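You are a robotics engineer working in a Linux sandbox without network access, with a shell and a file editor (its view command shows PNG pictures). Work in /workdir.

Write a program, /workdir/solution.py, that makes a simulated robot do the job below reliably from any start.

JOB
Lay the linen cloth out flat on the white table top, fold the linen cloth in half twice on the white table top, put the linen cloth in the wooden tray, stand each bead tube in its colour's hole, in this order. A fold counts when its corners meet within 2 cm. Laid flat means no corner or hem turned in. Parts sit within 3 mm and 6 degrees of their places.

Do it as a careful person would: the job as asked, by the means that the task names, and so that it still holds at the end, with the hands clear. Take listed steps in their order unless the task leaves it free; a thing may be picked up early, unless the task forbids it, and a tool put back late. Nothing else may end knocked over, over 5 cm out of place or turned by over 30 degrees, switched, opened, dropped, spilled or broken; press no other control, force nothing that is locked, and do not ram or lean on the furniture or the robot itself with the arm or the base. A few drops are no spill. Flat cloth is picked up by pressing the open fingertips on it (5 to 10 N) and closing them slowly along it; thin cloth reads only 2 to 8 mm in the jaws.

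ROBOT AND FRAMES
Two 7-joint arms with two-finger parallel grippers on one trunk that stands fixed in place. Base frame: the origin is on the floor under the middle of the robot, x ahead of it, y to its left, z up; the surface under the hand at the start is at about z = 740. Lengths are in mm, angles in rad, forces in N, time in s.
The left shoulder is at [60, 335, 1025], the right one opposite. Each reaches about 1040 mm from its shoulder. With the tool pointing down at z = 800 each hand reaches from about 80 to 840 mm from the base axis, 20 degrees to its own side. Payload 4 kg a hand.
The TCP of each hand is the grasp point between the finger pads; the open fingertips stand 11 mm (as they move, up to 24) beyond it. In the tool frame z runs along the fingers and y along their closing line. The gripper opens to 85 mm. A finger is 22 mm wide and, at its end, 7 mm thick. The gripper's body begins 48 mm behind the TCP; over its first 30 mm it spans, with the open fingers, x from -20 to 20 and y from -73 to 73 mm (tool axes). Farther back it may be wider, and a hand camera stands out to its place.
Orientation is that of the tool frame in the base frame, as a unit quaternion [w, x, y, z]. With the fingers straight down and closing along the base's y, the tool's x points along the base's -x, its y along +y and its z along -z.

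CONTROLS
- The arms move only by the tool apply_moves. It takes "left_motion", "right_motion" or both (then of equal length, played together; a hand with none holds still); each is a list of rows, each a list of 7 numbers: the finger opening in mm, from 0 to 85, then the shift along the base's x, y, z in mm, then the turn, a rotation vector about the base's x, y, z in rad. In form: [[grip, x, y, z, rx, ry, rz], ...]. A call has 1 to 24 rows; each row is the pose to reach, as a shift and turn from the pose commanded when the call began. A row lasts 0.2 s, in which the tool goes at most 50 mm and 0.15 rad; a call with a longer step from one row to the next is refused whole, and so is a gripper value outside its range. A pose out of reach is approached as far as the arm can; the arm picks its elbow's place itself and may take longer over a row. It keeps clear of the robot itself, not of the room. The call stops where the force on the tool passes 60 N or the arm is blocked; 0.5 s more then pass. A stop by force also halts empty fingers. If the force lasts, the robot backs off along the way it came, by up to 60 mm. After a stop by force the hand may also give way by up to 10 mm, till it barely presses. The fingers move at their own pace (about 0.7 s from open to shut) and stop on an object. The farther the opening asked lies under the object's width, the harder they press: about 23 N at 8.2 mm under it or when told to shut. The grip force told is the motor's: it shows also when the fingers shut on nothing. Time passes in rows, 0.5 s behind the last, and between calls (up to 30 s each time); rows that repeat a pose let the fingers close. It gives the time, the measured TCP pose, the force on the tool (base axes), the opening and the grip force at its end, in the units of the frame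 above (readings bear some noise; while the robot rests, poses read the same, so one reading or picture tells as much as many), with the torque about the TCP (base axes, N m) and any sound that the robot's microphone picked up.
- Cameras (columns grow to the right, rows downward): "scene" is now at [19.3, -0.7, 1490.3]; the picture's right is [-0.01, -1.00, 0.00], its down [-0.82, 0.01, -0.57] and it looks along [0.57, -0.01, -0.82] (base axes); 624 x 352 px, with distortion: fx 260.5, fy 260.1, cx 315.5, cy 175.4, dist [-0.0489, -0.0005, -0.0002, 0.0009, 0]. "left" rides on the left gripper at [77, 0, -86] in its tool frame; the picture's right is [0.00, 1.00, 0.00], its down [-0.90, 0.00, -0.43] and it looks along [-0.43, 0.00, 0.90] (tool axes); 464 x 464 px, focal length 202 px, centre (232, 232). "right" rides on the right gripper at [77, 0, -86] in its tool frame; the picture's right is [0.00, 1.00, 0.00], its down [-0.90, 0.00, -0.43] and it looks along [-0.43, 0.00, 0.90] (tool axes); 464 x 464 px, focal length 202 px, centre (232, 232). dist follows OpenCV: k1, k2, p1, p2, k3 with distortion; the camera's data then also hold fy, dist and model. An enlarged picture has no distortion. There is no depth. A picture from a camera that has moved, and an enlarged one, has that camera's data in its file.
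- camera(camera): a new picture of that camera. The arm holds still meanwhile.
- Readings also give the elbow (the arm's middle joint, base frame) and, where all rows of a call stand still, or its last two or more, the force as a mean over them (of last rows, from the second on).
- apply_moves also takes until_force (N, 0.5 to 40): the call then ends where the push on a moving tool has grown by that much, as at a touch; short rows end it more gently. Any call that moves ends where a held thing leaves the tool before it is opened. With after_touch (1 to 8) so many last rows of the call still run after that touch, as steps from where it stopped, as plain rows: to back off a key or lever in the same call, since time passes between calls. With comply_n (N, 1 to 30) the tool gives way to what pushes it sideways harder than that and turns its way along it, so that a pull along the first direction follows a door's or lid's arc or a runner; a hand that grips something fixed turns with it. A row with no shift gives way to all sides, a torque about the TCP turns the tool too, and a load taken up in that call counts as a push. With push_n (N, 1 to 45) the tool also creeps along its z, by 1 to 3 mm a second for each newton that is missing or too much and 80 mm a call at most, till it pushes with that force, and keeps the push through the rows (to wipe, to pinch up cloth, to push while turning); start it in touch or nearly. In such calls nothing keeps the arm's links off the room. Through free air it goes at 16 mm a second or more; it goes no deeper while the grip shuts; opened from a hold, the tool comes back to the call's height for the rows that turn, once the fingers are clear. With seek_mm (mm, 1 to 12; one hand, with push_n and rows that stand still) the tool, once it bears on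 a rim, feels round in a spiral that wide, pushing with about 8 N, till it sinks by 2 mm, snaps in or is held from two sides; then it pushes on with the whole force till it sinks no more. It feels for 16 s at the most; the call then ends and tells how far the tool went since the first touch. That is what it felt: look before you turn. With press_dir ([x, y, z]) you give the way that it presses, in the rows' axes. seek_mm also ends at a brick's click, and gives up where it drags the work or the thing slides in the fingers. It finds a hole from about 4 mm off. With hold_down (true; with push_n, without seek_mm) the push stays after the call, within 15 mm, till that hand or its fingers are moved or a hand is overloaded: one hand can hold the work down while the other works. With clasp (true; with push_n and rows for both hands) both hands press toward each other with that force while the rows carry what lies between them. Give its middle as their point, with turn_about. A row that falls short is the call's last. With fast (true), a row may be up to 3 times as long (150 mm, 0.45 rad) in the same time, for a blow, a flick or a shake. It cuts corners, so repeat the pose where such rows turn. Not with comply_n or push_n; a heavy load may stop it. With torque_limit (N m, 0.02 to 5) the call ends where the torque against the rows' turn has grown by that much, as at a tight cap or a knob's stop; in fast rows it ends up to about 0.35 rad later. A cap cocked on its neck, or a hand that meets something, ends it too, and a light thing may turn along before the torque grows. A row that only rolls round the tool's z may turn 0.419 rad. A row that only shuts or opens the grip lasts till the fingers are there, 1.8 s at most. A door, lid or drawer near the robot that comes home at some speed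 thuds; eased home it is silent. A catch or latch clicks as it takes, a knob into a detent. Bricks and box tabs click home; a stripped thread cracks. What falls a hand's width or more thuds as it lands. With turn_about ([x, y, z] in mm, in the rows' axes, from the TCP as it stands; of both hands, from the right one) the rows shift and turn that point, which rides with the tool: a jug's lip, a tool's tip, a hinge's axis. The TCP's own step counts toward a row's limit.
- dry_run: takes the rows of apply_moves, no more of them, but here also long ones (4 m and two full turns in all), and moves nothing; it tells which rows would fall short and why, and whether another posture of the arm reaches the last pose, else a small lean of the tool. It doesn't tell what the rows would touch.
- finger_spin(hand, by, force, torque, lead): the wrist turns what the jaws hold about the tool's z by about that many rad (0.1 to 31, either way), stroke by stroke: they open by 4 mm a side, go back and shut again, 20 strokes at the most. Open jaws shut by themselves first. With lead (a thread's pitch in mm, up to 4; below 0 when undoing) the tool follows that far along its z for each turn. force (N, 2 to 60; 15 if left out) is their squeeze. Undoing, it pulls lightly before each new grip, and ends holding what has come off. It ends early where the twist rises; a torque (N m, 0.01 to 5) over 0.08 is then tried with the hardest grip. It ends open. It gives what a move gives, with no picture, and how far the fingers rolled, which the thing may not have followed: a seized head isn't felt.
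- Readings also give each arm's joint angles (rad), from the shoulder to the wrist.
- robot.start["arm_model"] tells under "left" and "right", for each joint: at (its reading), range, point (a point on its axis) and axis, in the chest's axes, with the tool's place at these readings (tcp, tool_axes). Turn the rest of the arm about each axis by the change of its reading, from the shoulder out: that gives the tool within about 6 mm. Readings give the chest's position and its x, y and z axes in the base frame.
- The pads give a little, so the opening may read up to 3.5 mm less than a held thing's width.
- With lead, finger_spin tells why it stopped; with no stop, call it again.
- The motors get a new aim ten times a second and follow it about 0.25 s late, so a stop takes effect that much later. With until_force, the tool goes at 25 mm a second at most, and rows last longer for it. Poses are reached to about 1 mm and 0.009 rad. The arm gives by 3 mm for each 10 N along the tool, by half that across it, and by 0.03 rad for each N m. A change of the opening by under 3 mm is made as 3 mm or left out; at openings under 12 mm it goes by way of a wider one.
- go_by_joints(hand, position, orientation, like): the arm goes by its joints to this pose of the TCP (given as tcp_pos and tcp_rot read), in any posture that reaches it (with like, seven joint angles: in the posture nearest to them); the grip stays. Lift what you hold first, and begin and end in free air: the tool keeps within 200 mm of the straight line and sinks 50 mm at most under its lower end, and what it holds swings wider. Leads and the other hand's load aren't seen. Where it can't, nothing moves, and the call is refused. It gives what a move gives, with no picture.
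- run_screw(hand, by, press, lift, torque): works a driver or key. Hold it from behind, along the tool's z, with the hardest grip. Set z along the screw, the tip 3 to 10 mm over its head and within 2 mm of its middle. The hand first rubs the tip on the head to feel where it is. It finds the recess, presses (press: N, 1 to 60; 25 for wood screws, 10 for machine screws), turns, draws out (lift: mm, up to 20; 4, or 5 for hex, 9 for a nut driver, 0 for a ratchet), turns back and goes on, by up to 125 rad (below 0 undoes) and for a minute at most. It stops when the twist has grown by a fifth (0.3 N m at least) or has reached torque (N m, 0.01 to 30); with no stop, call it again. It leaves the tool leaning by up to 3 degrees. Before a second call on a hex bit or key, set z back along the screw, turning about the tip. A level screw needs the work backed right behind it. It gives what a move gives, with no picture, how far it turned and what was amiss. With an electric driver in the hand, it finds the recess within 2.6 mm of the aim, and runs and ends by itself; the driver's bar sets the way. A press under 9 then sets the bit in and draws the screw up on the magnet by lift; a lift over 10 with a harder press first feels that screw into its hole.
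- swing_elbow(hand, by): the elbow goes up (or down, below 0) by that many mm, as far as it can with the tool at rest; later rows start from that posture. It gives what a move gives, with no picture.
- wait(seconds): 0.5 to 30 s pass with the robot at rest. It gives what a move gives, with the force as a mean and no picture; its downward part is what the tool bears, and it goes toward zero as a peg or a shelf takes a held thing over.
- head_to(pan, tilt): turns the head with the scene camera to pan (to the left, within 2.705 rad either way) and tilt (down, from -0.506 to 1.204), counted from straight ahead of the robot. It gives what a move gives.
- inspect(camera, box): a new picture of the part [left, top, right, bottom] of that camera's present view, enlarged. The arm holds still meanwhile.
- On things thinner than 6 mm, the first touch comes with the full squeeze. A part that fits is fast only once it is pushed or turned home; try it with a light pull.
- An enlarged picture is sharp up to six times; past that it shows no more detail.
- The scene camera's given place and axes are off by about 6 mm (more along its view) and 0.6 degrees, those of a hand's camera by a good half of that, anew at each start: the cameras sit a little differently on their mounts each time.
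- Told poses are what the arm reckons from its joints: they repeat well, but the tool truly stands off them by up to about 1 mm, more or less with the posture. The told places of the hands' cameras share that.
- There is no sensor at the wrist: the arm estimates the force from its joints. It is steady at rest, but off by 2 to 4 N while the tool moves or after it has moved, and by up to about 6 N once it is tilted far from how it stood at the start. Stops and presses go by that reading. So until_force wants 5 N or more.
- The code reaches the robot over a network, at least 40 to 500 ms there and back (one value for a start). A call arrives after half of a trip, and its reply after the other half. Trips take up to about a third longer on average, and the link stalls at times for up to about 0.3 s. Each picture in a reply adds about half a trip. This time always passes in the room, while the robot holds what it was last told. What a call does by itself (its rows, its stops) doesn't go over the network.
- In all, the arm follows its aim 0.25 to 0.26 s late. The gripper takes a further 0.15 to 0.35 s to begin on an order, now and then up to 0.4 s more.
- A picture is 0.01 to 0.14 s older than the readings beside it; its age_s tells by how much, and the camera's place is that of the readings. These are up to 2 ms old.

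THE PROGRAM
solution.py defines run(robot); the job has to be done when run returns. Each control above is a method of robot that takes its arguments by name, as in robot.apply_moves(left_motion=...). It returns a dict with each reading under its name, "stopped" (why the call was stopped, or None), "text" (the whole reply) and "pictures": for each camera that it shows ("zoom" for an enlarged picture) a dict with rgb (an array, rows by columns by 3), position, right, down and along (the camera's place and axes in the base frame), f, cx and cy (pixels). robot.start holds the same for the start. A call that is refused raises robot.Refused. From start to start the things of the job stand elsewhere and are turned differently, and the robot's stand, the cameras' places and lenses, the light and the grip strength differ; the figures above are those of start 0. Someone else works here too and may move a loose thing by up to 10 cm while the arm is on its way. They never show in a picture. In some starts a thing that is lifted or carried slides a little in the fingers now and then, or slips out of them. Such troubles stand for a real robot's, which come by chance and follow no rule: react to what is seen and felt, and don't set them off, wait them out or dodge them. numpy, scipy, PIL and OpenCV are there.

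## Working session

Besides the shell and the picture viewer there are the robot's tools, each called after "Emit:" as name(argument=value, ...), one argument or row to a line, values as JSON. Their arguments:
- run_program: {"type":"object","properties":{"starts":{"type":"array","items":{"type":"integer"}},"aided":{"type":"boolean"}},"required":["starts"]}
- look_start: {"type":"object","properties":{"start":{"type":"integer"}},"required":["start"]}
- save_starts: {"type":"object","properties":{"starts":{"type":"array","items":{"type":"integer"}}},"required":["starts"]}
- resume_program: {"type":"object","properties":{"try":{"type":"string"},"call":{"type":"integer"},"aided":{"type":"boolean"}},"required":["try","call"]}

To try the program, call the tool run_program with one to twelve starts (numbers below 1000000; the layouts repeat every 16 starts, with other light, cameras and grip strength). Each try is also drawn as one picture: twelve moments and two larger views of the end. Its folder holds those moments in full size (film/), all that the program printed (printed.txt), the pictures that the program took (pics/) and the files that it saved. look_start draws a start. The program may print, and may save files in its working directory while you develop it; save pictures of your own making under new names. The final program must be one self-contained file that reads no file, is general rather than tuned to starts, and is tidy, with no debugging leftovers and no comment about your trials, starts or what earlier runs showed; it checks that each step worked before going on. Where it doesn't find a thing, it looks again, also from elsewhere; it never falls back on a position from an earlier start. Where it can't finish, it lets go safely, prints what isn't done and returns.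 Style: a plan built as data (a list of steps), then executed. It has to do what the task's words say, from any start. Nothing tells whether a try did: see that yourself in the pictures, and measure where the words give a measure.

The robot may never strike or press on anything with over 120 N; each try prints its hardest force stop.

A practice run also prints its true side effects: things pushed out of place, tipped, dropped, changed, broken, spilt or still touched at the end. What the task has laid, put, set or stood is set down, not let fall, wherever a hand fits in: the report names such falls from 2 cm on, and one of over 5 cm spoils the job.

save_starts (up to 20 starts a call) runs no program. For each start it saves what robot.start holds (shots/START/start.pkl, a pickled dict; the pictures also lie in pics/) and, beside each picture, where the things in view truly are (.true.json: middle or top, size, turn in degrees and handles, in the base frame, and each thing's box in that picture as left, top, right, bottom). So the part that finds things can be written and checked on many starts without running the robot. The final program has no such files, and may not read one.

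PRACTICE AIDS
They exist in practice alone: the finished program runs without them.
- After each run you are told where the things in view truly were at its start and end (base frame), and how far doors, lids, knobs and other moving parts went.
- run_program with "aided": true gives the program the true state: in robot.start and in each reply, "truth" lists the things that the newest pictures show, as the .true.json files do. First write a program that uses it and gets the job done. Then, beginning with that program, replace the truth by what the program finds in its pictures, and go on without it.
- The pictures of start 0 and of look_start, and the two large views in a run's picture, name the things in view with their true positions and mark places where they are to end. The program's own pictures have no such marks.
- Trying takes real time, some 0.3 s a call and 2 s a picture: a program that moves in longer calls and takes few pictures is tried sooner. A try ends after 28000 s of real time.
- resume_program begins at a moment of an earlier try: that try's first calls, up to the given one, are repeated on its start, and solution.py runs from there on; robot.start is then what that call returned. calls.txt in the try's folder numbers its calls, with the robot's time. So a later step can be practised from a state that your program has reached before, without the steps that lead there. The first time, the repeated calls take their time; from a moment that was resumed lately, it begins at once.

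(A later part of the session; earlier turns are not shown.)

```bash
cd /workdir && cat src/j_folds.py
```

```text
# ---------------------------------------------------------------- the first fold
# Both hands pinch up a ridge along the cloth's middle, check that it lies out equally far on either side,
# hang it in front of the table, and draw it onto the top over the edge.

HALF_SIDE = CLOTH_SIDE / 2
RIDGE_OPENING, RIDGE_HEIGHT = 40., 52.
SKIRT = 103.            # how far the cloth lies out beside the ridge if the fingers took up all that they spanned
RIDGE_ALOFT = 143.
RIDGE_LAY = ((-50, 73), (10, 55), (80, 35), (161, 16))         # depth and height of the hands


def facing(corners):
    """The way from the near side of a frame into it."""
    return left_of(unit(corners[1] + corners[2] - corners[0] - corners[3]))


def folded_frame(bench, width):
    """The frame of the folded cloth, if it is this wide, half its side deep, and trim."""
    cloth = bench.cloth or look_at_cloth(bench)
    corners = cloth.frame(bench.to_fold)
    sides = np.linalg.norm(np.roll(corners, -1, 0) - corners, axis=1)
    over = sides - (width, HALF_SIDE) * 2
    tips = [corner.point for corner in cloth.corners if corner.angle < 110]
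    split = max((norm(a - b) for a, b in permutations(tips, 2) if norm(a - b) < 80), default=0)
    print("  frame", sides, "fill %.2f split %d" % (cloth.area / polygon_area(corners), split), dists())  #D
    if over.max() > 17 or over.min() < -.1 * width - 8 or split > 24 or not .88 < cloth.area / polygon_area(corners) < 1.07:
        raise Spoiled("the fold is not trim")
    bench.to_fold = facing(corners)
    return corners


def skirts(bench, pose, inward):
    """How far the cloth's corners lie out to the left and to the right of the hand that holds up the ridge's end."""
    ticks, rows = np.arange(40., 150.), np.arange(-20., 10., 2.)
    places = pose.tip[:2] + rows[:, None, None] * inward + np.array([1, -1])[:, None, None, None] * ticks[:, None] * left_of(inward)
    view = bench.arms.close_view(pose.hand, at_height(places.reshape(-1, 2), TABLE_Z))
    masks = [cloth_mask(view.sample(at_height(side, TABLE_Z + 2))) for side in places]
    return np.array([np.sort((mask * ticks).max(1))[-3] for mask in masks])


def raise_ridge(bench, poses):
    """Pinch up the ridge and hold it taut; gives the poses, and how unevenly the cloth lies out from it."""
    arms = bench.arms
    across = unit((poses[1].tip - poses[0].tip)[:2])
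    arms.travel(*map(hover, poses), opening=RIDGE_OPENING)
    if not pinch(bench, poses, RIDGE_OPENING, 12):
        return poses, np.inf
    poses = [pose.shifted(-2 * SIDE[pose.hand] * across, TABLE_Z + RIDGE_HEIGHT) for pose in poses]
    arms.move(poses, step=15)
    seen = np.array([skirts(bench, pose, SIDE[pose.hand] * across) for pose in poses])
    tent(bench, poses, seen)  #D
    thick = max(map(arms.gap, HANDS)) - 5.5
    return poses, max(np.abs(seen[:, 0] - seen[:, 1]).max(), 1.3 * (seen.max() - SKIRT), 8 + 5 * thick if thick > 0 else 0)


def lay_ridge(bench, poses):
    """Lay the ridge's cloth down doubled, along the table's front edge."""
    arms, table = bench.arms, bench.table
    middle = (poses[0].tip + poses[1].tip)[:2] / 2
    swing = wrap(bearing(table.right) - bearing(poses[1].tip - poses[0].tip))

    def hands_at(depth, height, share=1.):
        place = middle + share * (lay_place(bench, depth) - middle)
        return [pose.swung(share * swing).at(place + turned(pose.tip[:2] - middle, share * swing), TABLE_Z + height).within() for pose in poses]

    low = [hands_at(*station) for station in RIDGE_LAY]
    arms.move(*(hands_at(RIDGE_LAY[0][0], RIDGE_ALOFT, share) for share in [*np.linspace(0, 1, 7), 1, 1]), step=35)
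    arms.move(*low, step=22)
    arms.move(*[low[-1]] * 3, opening=30)
    arms.move(hands_at(RIDGE_LAY[-1][0] + 30, 12), hands_at(RIDGE_LAY[-1][0] + 40, 72), step=15)
    bench.to_fold = table.back


def first_ridge(bench, cloth):
    """The poses that pinch the flat cloth's middle line at its left and right sides, or None."""
    corners = cloth.frame(bench.table.back)
    ends = (corners[0] + corners[3]) / 2, (corners[1] + corners[2]) / 2
    poses = []
    for hand, end, other in zip(HANDS, ends, ends[::-1]):
        inward = unit(other - end)
        side = cloth.outline[np.linalg.norm(cloth.outline - end, axis=1).argmin()]
        options = pinch_options(bench, hand, end + (18 + (side - end) @ inward) * inward, bearing(inward), RIDGE_OPENING, 0.)
        if not options:
            return None
        pose = options[0][1]
        poses.append(pose.shifted(np.clip(50 * pose.lean @ inward, -4, 6) * inward))
    return apart(poses, RIDGE_OPENING)


def fold_in_half(bench):
    arms = bench.arms
    poses = bench.cloth and first_ridge(bench, bench.cloth)
    if not poses:
        raise Spoiled("the cloth has to be laid flat again")
    poses, uneven = raise_ridge(bench, poses)
    if uneven > min(9 + 2 * bench.setbacks["uneven ridge"], 15):
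        bench.setbacks["uneven ridge"] += 1
        arms.move([pose.at(z=TABLE_Z + 14) for pose in poses], step=12)
        press_open(arms, dict.fromkeys(HANDS, np.zeros(2)), RIDGE_OPENING + 10)
        raise Spoiled("the ridge did not run along the cloth's middle")
    lay_ridge(bench, poses)
    folded_frame(bench, CLOTH_SIDE)


# ---------------------------------------------------------------- taking folded cloth by its faces
# A pinch from above would shift its layers against each other. So one end is slid out over the table's edge,
# and each hand scoops up a corner of it from the side. The cloth's own corners are always at the right hand.

OVERHANG = 32.
SCOOP_OUT = 18.                     # the fingertips: outside the table's edge,
SCOOP_IN = np.array([26., -22.])    # and in from the cloth's left and right sides
SCOOP_LEAN, SCOOP_TILT, SCOOP_OPENING = .7, .18, 70.
SCOOP_DRAW = np.array([9., 4.])     # how far the closing jaws draw these sides toward the robot
HELD_WIDTH = 33.                    # of the cloth in the right hand's jaws


def end_hands(middle, way, z, span, flip=None):
    """Both hands, leaning apart, on the corners of an end from which the cloth lies this way.

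    With flip, from 0 to 1, the hands are rolled so that they turn that end over.
    """
    rolls = (0, 0) if flip is None else (flip * np.pi, (1 - flip) * np.pi)
    return [Pose(hand, at_height(middle + SIDE[hand] * left_of(way) * span / 2, z), bearing(way) + roll,
                 SCOOP_TILT * way - SIDE[hand] * SCOOP_LEAN * left_of(way)).within() for hand, roll in zip(HANDS, rolls)]


def yawning(pose, opening):
    """The pose that keeps the lower fingertip in its place while the jaws are this far open."""
    inward = pose.axes[:, 1] * np.sign(pose.axes[2, 1])
    return replace(pose, tip=pose.tip + opening / 2 * inward + opening ** 2 / 650 * pose.axes[:, 2])


def work_jaws(arms, poses, openings):
    """Open or close the jaws step by step by their upper fingers alone."""
    arms.rows({pose.hand: [[opening, *(yawning(pose, opening).tcp - arms.pose(pose.hand).tcp), 0, 0, 0] for opening in openings]
               for pose in poses})


def let_end_go(arms, poses):
    """Open the jaws a little, and draw the lower fingers out from under the cloth."""
    work_jaws(arms, poses, [12, 22, 22, 22])
    out = [unit((pose.tip - other.tip)[:2]) for pose, other in zip(poses, poses[::-1])]
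    arms.move(*([yawning(pose, 22).shifted(aside * way, pose.tip[2] + up) for pose, way in zip(poses, out)]
                for aside, up in ((14, 7), (32, 22), (45, 80))), step=12)


def edge_place(bench):
    """From the table's left edge to where the cloth's end is taken."""
    return float(np.clip(bench.free_width(280) - 125, 130, 165))


def slide_out(bench, corners):
    """Slide and turn the cloth under two fingertips till the near side of this frame overhangs the table's edge."""
    table, middle, way = bench.table, corners.mean(0), facing(corners)
    half = norm(corners[2] + corners[3] - corners[0] - corners[1]) / 4
    angle, shift = wrap(bearing(table.back) - bearing(way)), table.point(edge_place(bench), half - OVERHANG) - middle
    spokes = ((62 - half) * way, (half - 24) * way) if half > 100 else (44 * (way + left_of(way)), -20 * way - 44 * left_of(way))
    shares, paths = np.linspace(0, 1, 3 + int(6 * abs(angle))), []
    print("  slide %.2f" % angle, table.place(middle), table.place(middle + shift))  #D
    for hand, spoke in zip(HANDS, spokes):
        places = [middle + share ** (.6 if half > 100 else 1.3) * shift + turned(spoke * (1 + .02 * share), share * angle) for share in shares]
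        options = ([upright(hand, p, TABLE_Z, outward(hand, places[0]) + twist + share * angle).within(700) for p, share in zip(places, shares)]
                   for twist in sorted(np.arange(-2.2, 2.3, .2), key=lambda twist: abs(twist + angle / 2)))
        paths.append(next((path for path in options if all(bench.has_room(pose, 0) and abs(pose.twist) < 2.4 for pose in path)), None))
    if None in paths:
        raise Trouble("there is no room to slide the cloth")
    wipe(bench, *(apart(list(poses), 0) for poses in zip(*paths)), step=10.)
    bench.to_fold = turned(bench.to_fold, angle)


def bring_end_out(bench, length):
    """Have the end to the left of the cloth's last fold overhang the table's edge.

    Gives the places on the table of the frame's corners, as they would be if that end did not droop.
    """
    lengths = np.full((2, 1), length)
    for _ in range(4):
        corners = np.roll(folded_frame(bench, length), 1, 0)
        sides = corners[:2] - corners[:1:-1]
        seen = np.linalg.norm(sides, axis=1, keepdims=True)
        lengths = np.maximum(lengths, seen)
        corners[:2] += sides * (lengths / seen - 1)
        places = bench.table.place(corners)
        print("  end", places.round().tolist(), rel(bench))  #D
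        if np.all(np.abs(places[:2, 1] + OVERHANG + (2, 0)) < (9, 6)) and abs(places[:2, 0].mean() - edge_place(bench)) < 20:
            return places
        slide_out(bench, corners)
    raise Trouble("the cloth's end does not overhang the table's edge")


def scoop_end(bench, places, flip=None):
    """Take the overhanging end in both hands; gives the place across the table of their middle, and their span."""
    arms, table = bench.arms, bench.table
    tips = places[:2, 0] + SCOOP_IN
    poses = end_hands(table.point(tips.mean(), -SCOOP_OUT), table.back, TABLE_Z - 3, np.ptp(tips), flip)
    beside = [pose.shifted(-32 * SIDE[pose.hand] * table.right, TABLE_Z - 42) for pose in poses]
    arms.travel(*(yawning(hover(pose, 100), SCOOP_OPENING) for pose in beside), opening=SCOOP_OPENING)
    bench.cloth = None
    for pose, start in zip(poses[::-1], beside[::-1]):
        arms.move(*(yawning(station, SCOOP_OPENING) for station in (start, pose.at(z=start.tip[2]), pose)), step=16)
        work_jaws(arms, [pose], [56, 42, 28, 14, 0, 0, 0])
    snap(bench, table.point(edge_place(bench), 0), 130)  #D
    if not all(holds_cloth(arms, hand) for hand in HANDS):
        let_end_go(arms, poses)
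        raise Trouble("the fingers did not get the cloth's end")
    return tips.mean(), np.ptp(tips)


# ---------------------------------------------------------------- the second fold
# One half of the doubled cloth stays where it lies, while the hands turn the other over onto it.

FLAP_ARC = ((0., 0, 0., 0), (.02, 24, .05, 0), (.1, 64, .22, 7), (.26, 100, .42, 12), (.47, 117, .6, 12), (.7, 104, .82, 6),
            (.86, 70, .97, 0), (.96, 38, 1., 0), (1., 15, 1., 0))       # share of the way, height, flip, and slack between the hands


def fold_in_half_again(bench):
    arms, table = bench.arms, bench.table
    places = bring_end_out(bench, CLOTH_SIDE)
    across, span = scoop_end(bench, places, 0.)
    depths = places[:2, 1] + places[:1:-1, 1] + SCOOP_OUT - 2 * SCOOP_DRAW
    skew = np.clip((depths[1] - depths[0]) / HALF_SIDE, -.1, .1)
    start, goal = table.point(across, -SCOOP_OUT), table.point(places[2, 0] - HELD_WIDTH - span / 2, depths[1] - skew * (span / 2 + HELD_WIDTH))
    arc = [end_hands(start + share * (goal - start), turned(table.back, share * skew), TABLE_Z + height, span - slack, flip)
           for share, height, flip, slack in FLAP_ARC]
    try:
        arms.move(*arc[1:], step=18)
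    except Trouble:
        passed = np.argmin([norm(poses[0].tip - arms.pose("left").tip) for poses in arc])
        arms.move(*arc[passed::-1], step=18)
        let_end_go(arms, arc[0])
        raise
    snap(bench)  #D
    let_end_go(arms, arc[-1])
    bench.to_fold = -table.back
    folded_frame(bench, HALF_SIDE)


# ---------------------------------------------------------------- putting the cloth in the tray

CARRY_HEIGHT = TABLE_Z + 190
TRAY_LAY = ((55, 150), (48, 112), (5, 72), (-33, 34), (-53, 14))       # along the well, and above its floor


def tray_stations(tray, way, span):
    return [end_hands(tray.middle + along * way, way, TRAY_FLOOR_Z + height, span) for along, height in TRAY_LAY]


def way_into_tray(bench, span):
    """The way along the well in which the hands lay the cloth most easily."""
    def strain(way):
        leans = [(pose.lean @ way, abs(cross(way, pose.lean))) for poses in tray_stations(bench.tray, way, span) for pose in poses]
        return abs(bearing(way)) + 3 * np.linalg.norm(np.array(leans) - (SCOOP_TILT, SCOOP_LEAN), axis=1).max()
    return min(heading(bearing(bench.tray.to_rack) + np.arange(4) * np.pi / 2).T, key=strain)


def clear_tray(bench):
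    """Stand the tubes aside that are in the way of the hands at the tray."""
    poses = tray_stations(bench.tray, way_into_tray(bench, 90), 90)[-1]
    hull = np.vstack([yawning(pose, 22).hull(22) for pose in poses])
    low = hull[hull[:, 2] < CAP_Z + 12, :2]
    stand_aside(bench, [colour for colour, tube in bench.tubes.items() if np.linalg.norm(low - tube, axis=1).min() < CAP_RADIUS + 14])


def put_in_tray(bench):
    arms, table = bench.arms, bench.table
    clear_tray(bench)
    across, span = scoop_end(bench, bring_end_out(bench, HALF_SIDE))
    place, was = table.point(across, -SCOOP_OUT), table.back
    stations = [end_hands(place, was, z, span) for z in (TABLE_Z + 30, CARRY_HEIGHT - 30)]
    for _ in range(3):
        way = way_into_tray(bench, span)
        goal, swing = bench.tray.middle + TRAY_LAY[0][0] * way, wrap(bearing(way) - bearing(was))
        arms.move(*stations, *(end_hands(place + share * (goal - place), turned(was, share * swing), CARRY_HEIGHT, span)
                               for share in np.linspace(.2, 1, 5)), step=30)
        place, was, stations = goal, way, []
        tray = bench.tray_in(arms.close_view("scene", around(bench.tray.middle, RACK_Z, 260)))
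        print("  aloft", dists(), tray and tray.middle - bench.tray.middle)  #D
        if tray is None or norm(tray.rack - bench.tray.rack) + norm(tray.middle - bench.tray.middle) < 16:
            break
        bench.tray = tray
    stations = tray_stations(bench.tray, way_into_tray(bench, span), span)
    arms.move(*stations, step=16)
    snap(bench, bench.tray.middle)  #D
    let_end_go(arms, stations[-1])
    cloth = look_at_cloth(bench)
    print("  in tray", bench.tray.inside(cloth.outline).min(), cloth.area / HALF_SIDE ** 2, (cloth.middle - bench.tray.middle) @ np.c_[way, left_of(way)], dists(), DEV.truth['linen cloth']['top_z'])  #D
    if bench.tray.inside(cloth.outline).min() < -25:
        raise Spoiled("the cloth does not lie in the tray")
```

```bash
cd /workdir && cat src/e_outline.py src/g_bench.py
```

```text
# ---------------------------------------------------------------- finding the cloth

OPEN_SHARE = .74        # of its full area, from which on the cloth counts as mostly open


@dataclass
class Corner:
    """A convex corner of the cloth's outline."""
    index: int          # of its point on the outline
    point: np.ndarray
    inward: np.ndarray
    angle: float        # between its edges, in degrees
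    blunt: float        # how far beyond it its edges would meet
    chance: float       # that it is one of the cloth's own four corners and not a fold


class Cloth:
    """The cloth as it lies: its outline, anticlockwise with a point every mm, and the outline's corners."""

    def __init__(self, outline, view):
        self.outline, self.view = outline, view
        self.area = polygon_area(outline)
        self.share = self.area / CLOTH_SIDE ** 2
        self.middle = (outline.mean(0) + np.array(cv2.minAreaRect(outline.astype(np.float32))[0])) / 2
        before, after = outline - np.roll(outline, 10, 0), np.roll(outline, -10, 0) - outline
        bend = np.arctan2(cross(before, after), (before * after).sum(1))
        sharpest = (bend > .45) & (bend >= maximum_filter1d(bend, 25, mode="wrap"))
        self.corners = [self.corner_at(index) for index in np.flatnonzero(sharpest)]

    def depth_of(self, p):
        """How far a point lies inside the outline; below zero outside."""
        return cv2.pointPolygonTest(self.outline.astype(np.float32), (float(p[0]), float(p[1])), True)

    def stretch(self, start, end):
        """The points of the outline from one index on to another."""
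        return self.outline[(start + np.arange((end - start) % len(self.outline) + 1)) % len(self.outline)]

    def sheen(self, edge):
        """How much paler the cloth is along this piece of its outline than farther in, as where it is rolled over."""
        inside = edge[:, None] + np.array([[1.5], [3], [8]]) * left_of(unit(edge[-1] - edge[0]))
        red, green, _ = np.median(self.view.sample(at_height(inside, TABLE_Z + 1)), 0).T
        paleness = green / np.maximum(red, .01)
        return float(np.clip(paleness[:2].max() - paleness[2], -.1, .2))

    def corner_at(self, index):
        point, lines, legs = self.outline[index], [], []
        edges = [self.outline[(index + way * np.arange(300)) % len(self.outline)] for way in (-1, 1)]
        for edge in edges:
            leg = next((k for k in range(12, 296, 3) if np.abs(sag(edge[4:4 + k])).max() > 1.5 + .02 * k), 296)
            lines.append(fit_line(edge[4:4 + min(leg - 2, 36)]))
            legs.append(leg + 2)
        angle, blunt = angle_between(lines[0][1], lines[1][1]), min(norm(meeting(*lines) - point), 40)
        inward = unit(lines[0][1] + lines[1][1] + .05 * left_of(lines[1][1]))
        if angle < 55:
            inward = unit(edges[0][55] + edges[1][55] - 2 * point)
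        square = np.exp(-((angle - 88) / 17) ** 2 - (max(blunt - 3, 0) / 4) ** 2) * min(min(legs) / 45, 1)
        at_tip, near_tip = (angle_between(edges[0][k] - point, edges[1][k] - point) for k in (3, 6))
        rolled = max(self.sheen(edges[0][25:2:-1]), self.sheen(edges[1][3:26]))
        odds = 1.65 + 1.9 * square + norm(point - self.middle) / 45 - abs(near_tip - 90) / 26 - at_tip / 36 - 9 * rolled
        return Corner(index, point, inward, angle, blunt, float(expit(odds)))

    def hem_chance(self, first, second):
        """The chance that the outline from one corner on to another is one hem."""
        edge, length = self.stretch(first.index, second.index), norm(second.point - first.point)
        if cross(edge, np.roll(edge, -1, 0)).sum() > self.area:
            return 0.
        straight = np.exp(-((length - CLOTH_SIDE + 6) / 10) ** 2 - (np.abs(sag(edge)).max() / 15) ** 2)
        right_run = np.exp(-((len(edge) - CLOTH_SIDE) / 20) ** 2)
        too_long = np.clip((length - CLOTH_SIDE - 4) / 15, 0, 3)
        return float(expit(.3 + 1.2 * np.log(first.chance * second.chance) + 2.2 * straight + 1.15 * right_run - 2.9 * too_long))

    def four_corners(self):
        """The four points of the outline that span the largest quadrilateral, anticlockwise, as indices."""
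        count = len(self.outline)
        box = cv2.boxPoints(cv2.minAreaRect(self.outline.astype(np.float32)))
        picks = sorted(int(np.linalg.norm(self.outline - p, axis=1).argmin()) for p in box)
        for k in list(range(4)) * 2:
            a, b = picks[k - 1], picks[(k + 1) % 4]
            picks[k] = (a + int(np.argmin(sag(self.stretch(a, b))))) % count
        return picks

    def sides(self):
        """The outline in four pieces, each from one of its four corners to the next."""
        picks = self.four_corners()
        return [self.stretch(picks[k], picks[(k + 1) % 4]) for k in range(4)]

    def is_open(self, least_side):
        """Whether all four of its own corners seem to lie out, however wavy it is between them."""
        return self.share > OPEN_SHARE and all(least_side < len(side) < CLOTH_SIDE + 40 for side in self.sides()) \
            and all(corner.chance > .1 and corner.angle < 120 for corner in map(self.corner_at, self.four_corners()))

    def frame(self, way):
        """The corners that bound it, facing this way: near left, near right, far right, far left."""
        sides = self.sides()
        if min(map(len, sides)) < 30:
            raise Spoiled("the cloth does not show four sides")
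        lines = [fit_line(side[len(side) // 12:-len(side) // 12]) for side in sides]
        near, corners = int(np.argmax([left_of(direction) @ way for _, direction in lines])), []
        for k in range(near, near + 4):
            before, after = lines[(k - 1) % 4], lines[k % 4]
            rough, normals = meeting(before, after), np.array([-left_of(before[1]), -left_of(after[1])])
            offsets = self.outline - rough
            distances = np.linalg.norm(offsets, axis=1)
            corners.append(rough + (offsets[distances < distances.min() + 20] @ normals.T).max(0) @ normals)
        return np.array(corners)

    def flaw(self, leeway=1.):
        """What keeps it from lying flat, or None."""
        picks = self.four_corners()
        points = self.outline[picks]
        sides = np.linalg.norm(points - np.roll(points, 1, 0), axis=1)
        diagonals = np.linalg.norm(points[:2] - points[2:], axis=1)
        if self.share < 1 - .065 * leeway or sides.min() < CLOTH_SIDE - 17 * leeway or np.ptp(diagonals) > 14 * leeway:
            return "it is not spread out"
        if max(np.abs(sag(side)).max() for side in self.sides()) > 13 * leeway:
            return "a hem is turned in"
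        if any(corner.blunt > 5 or not 70 < corner.angle < 108 for corner in map(self.corner_at, picks)):
            return "a corner is turned in"
        return None


def sag(points):
    """How far each point lies to the left of the chord from the first to the last."""
    return cross(unit(points[-1] - points[0]), points - points[0])


def find_cloth(view, middle, half, table=None, z=TABLE_Z + 1):
    """The largest patch of the cloth's colour round the middle, as it shows against the table top."""
    step = 1. if half > 150 else .5
    image, places = view.from_above(middle, half, z, step)
    mask = closed(cloth_mask(image), 3)
    if table is not None:
        mask &= table.holds(places, -NEIGHBOUR_GAP)
    contours = cv2.findContours(mask, cv2.RETR_EXTERNAL, cv2.CHAIN_APPROX_NONE)[0]
    if not contours or max(map(cv2.contourArea, contours)) * step ** 2 < 1500:
        return None
    columns, rows = max(contours, key=cv2.contourArea)[:, 0].T
    points = gaussian_filter1d(places[rows, columns], 1 / step, axis=0, mode="wrap")
    if cross(points, np.roll(points, -1, 0)).sum() < 0:
        points = points[::-1]
    points = np.vstack([points, points[:1]])
    run = np.concatenate([[0], np.cumsum(np.linalg.norm(np.diff(points, axis=0), axis=1))])
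    return Cloth(np.stack([np.interp(np.arange(0, run[-1]), run, column) for column in points.T], 1), view)


# ---------------------------------------------------------------- keeping track of the bench

class Bench:
    """The arms, and where the things were last seen."""

    def __init__(self, robot):
        self.arms = Arms(robot)
        self.table = None
        self.tray = None
        self.tubes = {}
        self.placed = set()
        self.cloth = None           # as last seen, if nothing has touched it since
        self.to_fold = None         # the way from the cloth's open side to its last fold
        self.setbacks = Counter()

    def top_at(self, points, margin):
        """The height of what stands at or near these points, the cloth aside."""
        across, depth = np.moveaxis(self.table.place(points), -1, 0)
        top = (across < margin - NEIGHBOUR_GAP) * np.interp(depth + margin, *NEIGHBOUR_TOP)
        top = np.maximum(top, RACK_Z * (self.tray.distance(points) < margin) * (self.tray.inside(points) < margin))
        for tube in self.tubes.values():
            height = CAP_Z + (HOLE_FLOOR_Z - TABLE_Z) * (self.tray.distance(tube) < 0)
            top = np.maximum(top, height * (np.linalg.norm(points[..., :2] - tube, axis=-1) < CAP_RADIUS + margin))
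        return top

    def has_room(self, pose, opening, margin=6.):
        hull = pose.hull(opening)
        body = (pose.tip - hull) @ pose.axes[:, 2] > 60
        return bool(np.all(hull[:, 2] > np.maximum(self.top_at(hull, margin), body * (TABLE_Z + 6)) + 4))

    def free_width(self, depth=400.):
        """How wide the lane is: the strip along the table's left edge that the tray leaves free, to this depth."""
        across = np.arange(0., 360., 2.)
        taken = self.tray.distance(self.table.point(across[:, None, None], np.arange(0., depth, 4.)[:, None])) < 0
        return across[taken.any(1)].min(initial=360.)

    def lane(self):
        """From the table's left edge to the middle of the lane."""
        return float(np.clip(self.free_width() / 2, CLOTH_SIDE / 2 + 6, 170))

    def search(self, find):
        """Apply find to the head's view of the table and, till it finds something, to views from the hands."""
        self.arms.park()
        found = find(self.arms.close_view("scene", np.vstack([at_height(self.table.outline(), z) for z in (700, 830)])))
        for hand, across, depth in (("right", 480, 160), ("right", 480, 420), ("left", 180, 160), ("left", 180, 420)):
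            if found is not None:
                break
            self.arms.travel(viewpoint(hand, at_height(self.table.point(across, depth), TABLE_Z), 280), opening=85)
            found = find(self.arms.view(hand))
            self.arms.park(hand)
        return found

    def tray_in(self, view):
        return find_tray(view, self.table.middle, 440)

    def tube_in(self, view, colour):
        """Roughly where the tube of this colour stands on the table, its ring on the rack aside."""
        ring = view.relevel(self.tray.hole(colour), RACK_Z, CAP_Z)

        def allowed(places):
            return self.table.holds(places, -10) & (np.linalg.norm(places - ring, axis=-1) > 30) \
                & (self.tray.distance(places) > -15)
        return spot_cap(view, colour, self.table.middle, 440, allowed)

    def look_over(self):
        """Find the tray again, and such tubes as show; gives the view."""
        def find(view):
            tray = self.tray_in(view)
            if tray is None and (wood := find_wood(view, self.table)) is not None:
                tray = find_tray(self.arms.close_view(view.camera, around(wood, RACK_Z, 170)), wood, 170)
            if tray is None:
                return None
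            self.tray = tray
            seen = {colour: tray.hole(colour) if colour in self.placed else self.tube_in(view, colour) for colour in HUES}
            self.tubes = {colour: tube for colour, tube in seen.items() if tube is not None}
            return view
        view = self.search(find)
        if view is None:
            raise Trouble("the tray was not found")
        return view


def find_the_table(bench):
    arms = bench.arms
    for hand in HANDS:
        arms.reset(hand)
    for head in (None, (0., .85), (.35, .95), (-.35, .95)):
        if head:
            arms.call("head_to", pan=head[0], tilt=head[1])
        bench.table = find_table(arms.view("scene"))
        if bench.table:
            return
    raise Trouble("the white table top was not found")


def sight_rings(bench, camera):
    """The rays to the rings of the rack, in the camera's own axes, each with its view and its ring's rank."""
    view = bench.arms.close_view(camera, around(bench.tray.rack, RACK_Z, 125))
    rings = find_rings(view, bench.tray.rack, 135)
    if len(rings) < 2:
        raise Trouble("the rings did not show")
    return [(view, rank_of(colour), (at_height(p, RACK_Z) - view.position) @ view.axes) for colour, p in rings.items()]


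def ring_misses(sightings, mount, rack, row):
    """By how much the rays miss their rings, if the camera sits like this on its mount and the rack lies like this."""
    misses = []
    for view, rank, ray in sightings:
        eye, way = view.position + view.axes @ mount[:3], view.axes @ turn(mount[3:]) @ ray
        misses += list(eye[:2] + way[:2] * (RACK_Z - eye[2]) / way[2] - rack - rank * HOLE_PITCH * heading(row))
    return np.array(misses)


def calibrate_hand_camera(bench, hand):
    """Find how the hand's camera truly sits on its mount, from three views of the rack's rings."""
    arms, sightings = bench.arms, []
    arms.mounts[hand] = np.zeros(6)
    bench.look_over()
    for twist, distance in ((-1.3, 130), (0., 270), (1.3, 130)):
        arms.travel(viewpoint(hand, at_height(bench.tray.rack, RACK_Z), distance, twist), opening=85, height=0.)
        sightings += sight_rings(bench, hand)
    fit = least_squares(lambda x: np.append(ring_misses(sightings, x[:6], x[6:8], x[8]) / .3, x[:6] / HAND_MOUNT_DOUBT),
                        [0, 0, 0, 0, 0, 0, *bench.tray.rack, bearing(-left_of(bench.tray.to_rack))], loss="soft_l1")
    if np.percentile(np.abs(fit.fun[:-6]), 75) > 3:
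        raise Trouble("the views of the rings do not agree")
    arms.mounts[hand] = fit.x[:6]


def calibrate_head_camera(bench):
    """Find how the head's camera truly sits, from the rings as it and the right hand's camera see them."""
    arms = bench.arms
    arms.mounts["scene"] = np.zeros(6)
    arms.travel(viewpoint("right", at_height(bench.tray.rack, RACK_Z), 150), opening=85, height=0.)
    tray = bench.tray_in(arms.close_view("right", around(bench.tray.rack, RACK_Z, 125)))
    bench.look_over()
    if tray is None or norm(tray.rack - bench.tray.rack) > 45:
        raise Trouble("the cameras do not agree about the tray")
    sightings, row = sight_rings(bench, "scene"), bearing(-left_of(tray.to_rack))
    arms.mounts["scene"] = least_squares(lambda x: np.append(ring_misses(sightings, x, tray.rack, row), x / HEAD_MOUNT_DOUBT),
                                         np.zeros(6)).x
    bench.tray = tray


def measure_table(bench):
    """Find the table's near left corner more exactly, with the left hand's camera."""
    arms, table = bench.arms, bench.table
    arms.park("right")
    arms.travel(viewpoint("left", at_height(table.point(130, 130), TABLE_Z), 280), opening=85)
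    bench.table = refine_table(arms.view("left"), table)
```

```bash
cd /workdir && cat src/h_handle.py src/k_tubes.py
```

```text
# ---------------------------------------------------------------- looking at the cloth and taking hold of it

DOWN = [0, 0, -1]
WIPE_OPENING = 1.       # an opening of 0 is kept for holding cloth
CORNER_LAY = ((60, 400), (80, 350), (185, 230), (295, 110), (360, 35), (400, 12))       # depth and height of the hand


def look_at_cloth(bench):
    """The cloth, from as straight above as the left hand gets; the tray and the tubes are found again with it."""
    arms, table = bench.arms, bench.table

    def find(view):
        return find_cloth(view, table.middle, 520, table)

    cloth = find(bench.look_over()) or bench.search(find)
    for margin in (45, 110):
        if cloth is None:
            break
        middle, half = cloth.middle, min(np.linalg.norm(cloth.outline - cloth.middle, axis=1).max() + margin, 300)
        arms.travel(viewpoint("left", at_height(middle, TABLE_Z), min(1.2 * half, 280)), opening=85)
        view = arms.close_view("left", around(middle, TABLE_Z, half))
        cloth = find_cloth(view, middle, half + 60, table)
        if cloth and np.all(view.shows(at_height(cloth.outline + (cloth.outline - cloth.middle) / 25, TABLE_Z))):
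            bench.cloth = cloth
            report(bench, cloth)  #D
            return cloth
    raise Trouble("the cloth was not found")


def pinch_options(bench, hand, p, ridge, opening, slack=.8, z=TABLE_Z):
    """Poses that pinch up a ridge along about this bearing at p, with their costs, the best first."""
    options = []
    for off in np.arange(-slack, slack + .01, .1):
        for yaw in (ridge + off, ridge + off + np.pi):
            pose = level_pose(hand, p, z, yaw)
            if pose and abs(pose.twist) < 2.35 and bench.has_room(pose, opening):
                options.append((abs(off) + 1.5 * norm(pose.lean) + .1 * abs(pose.twist), pose))
    return sorted(options, key=lambda option: option[0])


def hover(pose, height=55.):
    return pose.at(z=pose.tip[2] + height)


def skim(pose, height=8.):
    """The pose with its lowest edge just above the cloth."""
    return hover(pose, height + 11 * np.sin(norm(pose.lean)))


def pinch(bench, poses, opening, force):
    """Press the open fingertips on the cloth, close them along it, and lift a little. True if all hold cloth.

    Two hands come together meanwhile, by as much cloth as their inner fingers take up.
    """
    arms, motions = bench.arms, {}
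    bench.cloth = None
    arms.move(*[[hover(pose) for pose in poses]] * 2, [skim(pose) for pose in poses], opening=opening)
    for pose, other in zip(poses, poses[::-1]):
        inward = unit((other.tip - pose.tip)[:2])
        way = .55 * abs(pose.axes[:2, 1] @ inward) * inward
        motions[pose.hand] = [[grip, *((opening - grip) * way), 0, 0, 0, 0] for grip in [opening] * 4 + [*np.arange(opening - 10, 9, -10), 0, 0]]
    arms.rows(motions, push_n=force, press_dir=DOWN)
    arms.rise(motions)
    print("pinched", [(hand, arms.gap(hand)) for hand in motions])  #D
    return all(holds_cloth(arms, hand) for hand in motions)


def holds_cloth(arms, hand):
    return arms.opening[hand] == 0 and arms.gap(hand) > 1.


def release(arms, poses, opening):
    """Open the fingers just above the table and lift them clear."""
    arms.move(*[[hover(pose, abs(pose.axes[2, 1]) * opening / 2) for pose in poses]] * 4, opening=opening)
    arms.rise([pose.hand for pose in poses], 40)


def press_open(arms, ways, opening):
    """Open the fingers while they press on the cloth, so that they spread their ridge; then slide each hand its way."""
    grips = [0, 0, 0, 0, *np.linspace(14, opening, int(opening / 11)), opening, opening]
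    shares = np.linspace(0, 1, int(max(map(norm, ways.values())) / 7) + 1)[1:]
    rows = [(grip, 0.) for grip in grips] + [(opening, share) for share in shares]
    arms.rows({hand: [[grip, *(share * way), -grip ** 2 / 650, 0, 0, 0] for grip, share in rows] for hand, way in ways.items()},
              push_n=6, press_dir=DOWN)
    arms.rise(ways, 50)


def wipe(bench, *stations, step=6.):
    """Press the shut fingers on the cloth at the first station and draw it along through the others."""
    arms, hands = bench.arms, [pose.hand for pose in stations[0]]
    bench.cloth = None
    if len(hands) == 1:
        arms.park(other_hand(hands[0]))
    arms.move(*arms.way_to([hover(pose) for pose in stations[0]], 820.), [skim(pose, 3.) for pose in stations[0]], opening=WIPE_OPENING)
    way = [stations[0]] * 4
    for station in stations[1:]:
        way += poses_between(way[-1], station, step, .14)
    for first in range(0, len(way) - 1, 24):
        arms.rows(arms.rows_along(way[first:first + 25], None), push_n=4, press_dir=DOWN)
    arms.rise(hands, 50)


def stroke(bench, *strokes):
    """Smooth the cloth with shut fingers, each stroke from a place along a way; two at once if both hands get there."""
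    def best_pose(hand, p, way):
        return next(((cost + .3 * (hand == "right"), pose)
                     for cost, pose in pinch_options(bench, hand, p, bearing(way) + np.pi / 2, 0, 1.5)
                     if bench.has_room(pose.shifted(way), 0, 3.) and pose.shifted(way).reach < FULL_REACH + 10), (np.inf, None))

    plans = [[best_pose(hand, *one) for hand, one in zip(hands, strokes)] for hands in permutations(HANDS, len(strokes))]
    for plan in sorted(plans, key=lambda plan: sum(cost for cost, _ in plan)):
        starts = [pose for _, pose in plan if pose]
        ends = [pose.shifted(way) for pose, (_, way) in zip(starts, strokes)]
        if len(starts) == len(strokes) and (len(starts) == 1 or bench.arms.could_move(*bench.arms.way_to(starts), ends)):
            print("  stroke", [(pose.hand, bench.table.place(pose.tip), round(norm(way))) for pose, (_, way) in zip(starts, strokes)])  #D
            return wipe(bench, starts, ends)
    for one in strokes if len(strokes) > 1 else ():
        stroke(bench, one)


def lay_by_one_hand(bench, hand, yaw=None):
    """Hang the cloth from one hand and lay it down along the lane, so that its lowest corner comes free."""
    arms, now = bench.arms, bench.arms.pose(hand)
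    places = [(bench.table.point(bench.lane(), depth), TABLE_Z + height) for depth, height in CORNER_LAY]
    yaw = outward(hand, places[-1][0]) + np.clip(now.twist, -2, 2) if yaw is None else yaw
    stations = [upright(hand, p, z, yaw).within(700) for p, z in places]
    arms.move(now.at(z=stations[0].tip[2]).within(), stations[0], stations[0], step=40)
    arms.move(*stations[1:], step=28)
    release(arms, stations[-1:], 46)


def lay_by_both_hands(bench):
    arms = bench.arms
    poses = [arms.pose(hand) for hand in HANDS]
    middle = np.mean([pose.tip for pose in poses], 0)
    low = [pose.shifted(bench.table.point(bench.lane(), 280) - middle[:2], TABLE_Z + 25).within() for pose in poses]
    arms.move([pose.at(z=max(middle[2], TABLE_Z + 100)).within() for pose in poses], low, step=30)
    release(arms, low, 46)


def set_cloth_down(bench):
    """Lay whatever cloth the hands may still hold on the lane; even shut jaws that read empty can hold some."""
    arms = bench.arms
    poses = [arms.pose(hand) for hand in HANDS if arms.opening[hand] == 0]
    if not poses:
        return
    if all(pose.tip[2] < TABLE_Z + 60 and bench.table.holds(pose.tip, -10) for pose in poses):
        release(arms, [pose.at(z=min(pose.tip[2], TABLE_Z + 18)) for pose in poses], 46)
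        return
    if len(poses) == 2 and holds_cloth(arms, "left") == holds_cloth(arms, "right"):
        try:
            lay_by_both_hands(bench)
            return
        except Trouble as trouble:
            print(f"Laying the cloth down by one hand, since {trouble}.")
    hand = max((pose.hand for pose in poses), key=partial(holds_cloth, arms))
    arms.grip([other_hand(hand)], 46)
    arms.park(other_hand(hand))
    lay_by_one_hand(bench, hand)


# ---------------------------------------------------------------- the bead tubes

TUBE_HAND = "right"
HOLD_HEIGHT = 44.       # above the tube's foot
CARRY_CLEARANCE = 7.
TUBE_GRIP = 10.


def tube_pose(bench, p, foot_z, lean, opening):
    """A pose that holds a tube standing here, with that lean and with room for the fingers."""
    out = outward(TUBE_HAND, p)
    for twist in sorted(np.arange(-1.4, 1.5, .2), key=abs):
        pose = holding(p, foot_z, out + twist, lean)
        if pose.at(z=850).reach < FULL_REACH + 15 and bench.has_room(pose, opening, 2.):
            return pose
    return None


def holding(p, foot_z, yaw, lean):
    pose = Pose(TUBE_HAND, at_height(p, foot_z + HOLD_HEIGHT), yaw, lean * heading(yaw))
    return replace(pose, tip=pose.tip + 9 * pose.axes[:, 2])


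def see_cap(bench, colour, p, z=CAP_Z, half=45.):
    """Middle of the cap near p, if an upright tube's cap is there at this height."""
    view = bench.arms.close_view(TUBE_HAND, around(p, z, half + 10))
    guess = spot_cap(view, colour, p, half, z=z)
    cap = None if guess is None else measure_cap(view, colour, guess, z)
    print("cap", colour, cap and (cap[0] - p, round(cap[1], 2)))  #D
    return cap[0] if cap and abs(cap[1] - CAP_RADIUS) < 1. else None


def route(bench, start, goal):
    """A way for a tube's foot that keeps low over the open table, as points with their heights."""
    cell = 10.
    grid = np.stack(np.meshgrid(*(np.arange(-20, size + 21, cell) for size in TABLE_SIZE), indexing="ij"), -1)
    places = bench.table.point(grid[..., :1], grid[..., 1:])
    over_well = bench.tray.inside(places) > -18
    floor = np.maximum(bench.top_at(places, 27.), np.where(over_well, RACK_Z, TABLE_Z))
    toll = 1 + (floor - TABLE_Z) / 7 + 6 * over_well + 12 * ~bench.table.holds(places, 22) \
        + 30 * (np.linalg.norm(places - SHOULDER[TUBE_HAND][:2], axis=-1) > max(norm(p - SHOULDER[TUBE_HAND][:2]) for p in (start, goal)) + 25)
    first, last = (np.unravel_index(np.linalg.norm(places - p, axis=-1).argmin(), floor.shape) for p in (start, goal))
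    came_from, queue = {}, [(0., last, last)]
    while first not in came_from:
        cost, here, before = heapq.heappop(queue)
        if here not in came_from:
            came_from[here] = before
            for dx, dy in np.ndindex(3, 3):
                there = (here[0] + dx - 1, here[1] + dy - 1)
                if 0 <= there[0] < floor.shape[0] and 0 <= there[1] < floor.shape[1]:
                    heapq.heappush(queue, (cost + toll[there] * np.hypot(dx - 1, dy - 1), there, here))
    cells = [first]
    while cells[-1] != last:
        cells.append(came_from[cells[-1]])
    points = gaussian_filter1d(np.array([start, *(places[c] for c in cells), goal]), 1, axis=0, mode="nearest")
    points[0], points[-1] = start, goal
    heights = maximum_filter1d([floor[c] for c in (first, *cells, last)], 3) + CARRY_CLEARANCE
    return np.column_stack([points, heights])[sorted({*range(0, len(points), 2), len(points) - 1})]


def pick_tube(bench, colour):
    """Take the standing tube in the fingers; gives where it stands."""
    arms = bench.arms
    tube = bench.tubes.pop(colour, None)
    if tube is None:
        tube = bench.search(partial(bench.tube_in, colour=colour))
    if tube is None:
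        raise Trouble(f"the {colour} tube was not found")
    needs = [level_pose(TUBE_HAND, p, CAP_Z, outward(TUBE_HAND, p)) for p in (tube, bench.tray.hole(colour))]
    if None in needs:
        raise Trouble(f"the {colour} tube is out of reach")
    lean = max(norm(pose.lean) for pose in needs)
    arms.travel(holding(tube, TABLE_Z + 60, outward(TUBE_HAND, tube), lean), opening=60)
    tube = see_cap(bench, colour, tube)
    if tube is None:
        raise Trouble(f"the {colour} tube does not stand where it was seen")
    pose = tube_pose(bench, tube, TABLE_Z, lean, 44) or tube_pose(bench, tube, TABLE_Z, lean + .3, 36)
    if pose is None:
        raise Trouble(f"there is no room for the fingers round the {colour} tube")
    arms.move(*[pose.at(z=CAP_Z + 14)] * 2, opening=44)
    if arms.move(pose, until_force=7):
        raise Trouble(f"the fingers met something beside the {colour} tube")
    arms.grip([TUBE_HAND], TUBE_GRIP)
    if not 16 < arms.gap(TUBE_HAND) < 28:
        raise Trouble(f"the fingers did not get the {colour} tube")
    return tube


def carry_tube(bench, start, goal):
    """Take the held tube, low over the table, to just above the goal."""
    now = bench.arms.pose(TUBE_HAND)
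    lean = norm(now.lean)
    end = tube_pose(bench, goal, HOLE_FLOOR_Z, lean, 34) or holding(goal, HOLE_FLOOR_Z, outward(TUBE_HAND, goal), lean)
    way = route(bench, start, goal)
    twists = np.linspace(now.twist, end.twist, len(way))
    bench.arms.move(*(holding(p, p[2], outward(TUBE_HAND, p) + twist, lean) for p, twist in zip(way, twists)), step=32)


def set_tube_down(bench):
    """Lower the held tube till it stands, and let go of it."""
    arms = bench.arms
    now = arms.pose(TUBE_HAND)
    arms.move(now.at(z=TABLE_Z + HOLD_HEIGHT - 14), step=5, until_force=6)
    arms.grip([TUBE_HAND], 40)
    arms.rise([TUBE_HAND], 60)


def free_spot(bench, near):
    """The nearest place on the table, off the lane, with room all round for the fingers."""
    places = bench.table.point(*np.mgrid[400:TABLE_SIZE[0] - 50:10, 50:TABLE_SIZE[1] - 50:10].reshape(2, -1, 1))
    free = (bench.top_at(places, 55.) == 0) & (bench.tray.distance(places) > 105)
    reach = np.linalg.norm(places - SHOULDER[TUBE_HAND][:2], axis=1)
    return places[np.argmin(np.linalg.norm(places - near, axis=1) + 3 * np.maximum(reach - 690, 0) + 1000 * ~free)]


def stand_aside(bench, colours):
    for colour in colours:
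        bench.arms.park("left")
        tube = pick_tube(bench, colour)
        spot = free_spot(bench, tube)
        carry_tube(bench, tube, spot)
        set_tube_down(bench)
        bench.tubes[colour] = spot


def clear_lane(bench):
    """Stand the tubes that are in the cloth's way aside. True if there were any."""
    limit = bench.lane() + CLOTH_SIDE / 2 + 50, 470
    in_way = [colour for colour, tube in bench.tubes.items() if np.all(bench.table.place(tube) < limit)]
    stand_aside(bench, in_way)
    return bool(in_way)


def stand_tube(bench, colour):
    arms = bench.arms
    bench.placed.discard(colour)
    bench.look_over()
    tube = pick_tube(bench, colour)
    for _ in range(3):
        hole = bench.tray.hole(colour)
        carry_tube(bench, tube, hole)
        tube, now = hole, arms.pose(TUBE_HAND)
        ring = find_rings(arms.close_view(TUBE_HAND, around(hole, RACK_Z, 50)), hole, 45).get(colour)
        print("ring", None if ring is None else ring - hole)  #D
        if ring is not None:
            break
        bench.tray = bench.tray_in(arms.view(TUBE_HAND)) or bench.tray_in(arms.view("scene")) or bench.tray
    else:
        raise Trouble(f"the {colour} hole was not seen")
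    seated = holding(ring, HOLE_FLOOR_Z, now.yaw, norm(now.lean))
    arms.move(*[hover(seated, RACK_Z - HOLE_FLOOR_Z + 6)] * 2)
    arms.move(hover(seated, -3), step=5, until_force=6)
    print("down", arms.pose(TUBE_HAND).tip - seated.tip)  #D
    if arms.pose(TUBE_HAND).tip[2] > seated.tip[2] + 12:
        arms.rows({TUBE_HAND: [[TUBE_GRIP, 0, 0, 0, 0, 0, 0]] * 3}, push_n=9, seek_mm=6, press_dir=DOWN, until_force=40)
        print("seek", arms.pose(TUBE_HAND).tip - seated.tip)  #D
    arms.grip([TUBE_HAND], 36)
    arms.rise([TUBE_HAND], 50)
    cap = see_cap(bench, colour, ring, HOLE_FLOOR_Z + TUBE_HEIGHT)
    if cap is None or norm(cap - ring) > 3.5:
        raise Trouble(f"the {colour} tube does not sit in its hole")
    bench.placed.add(colour)
```

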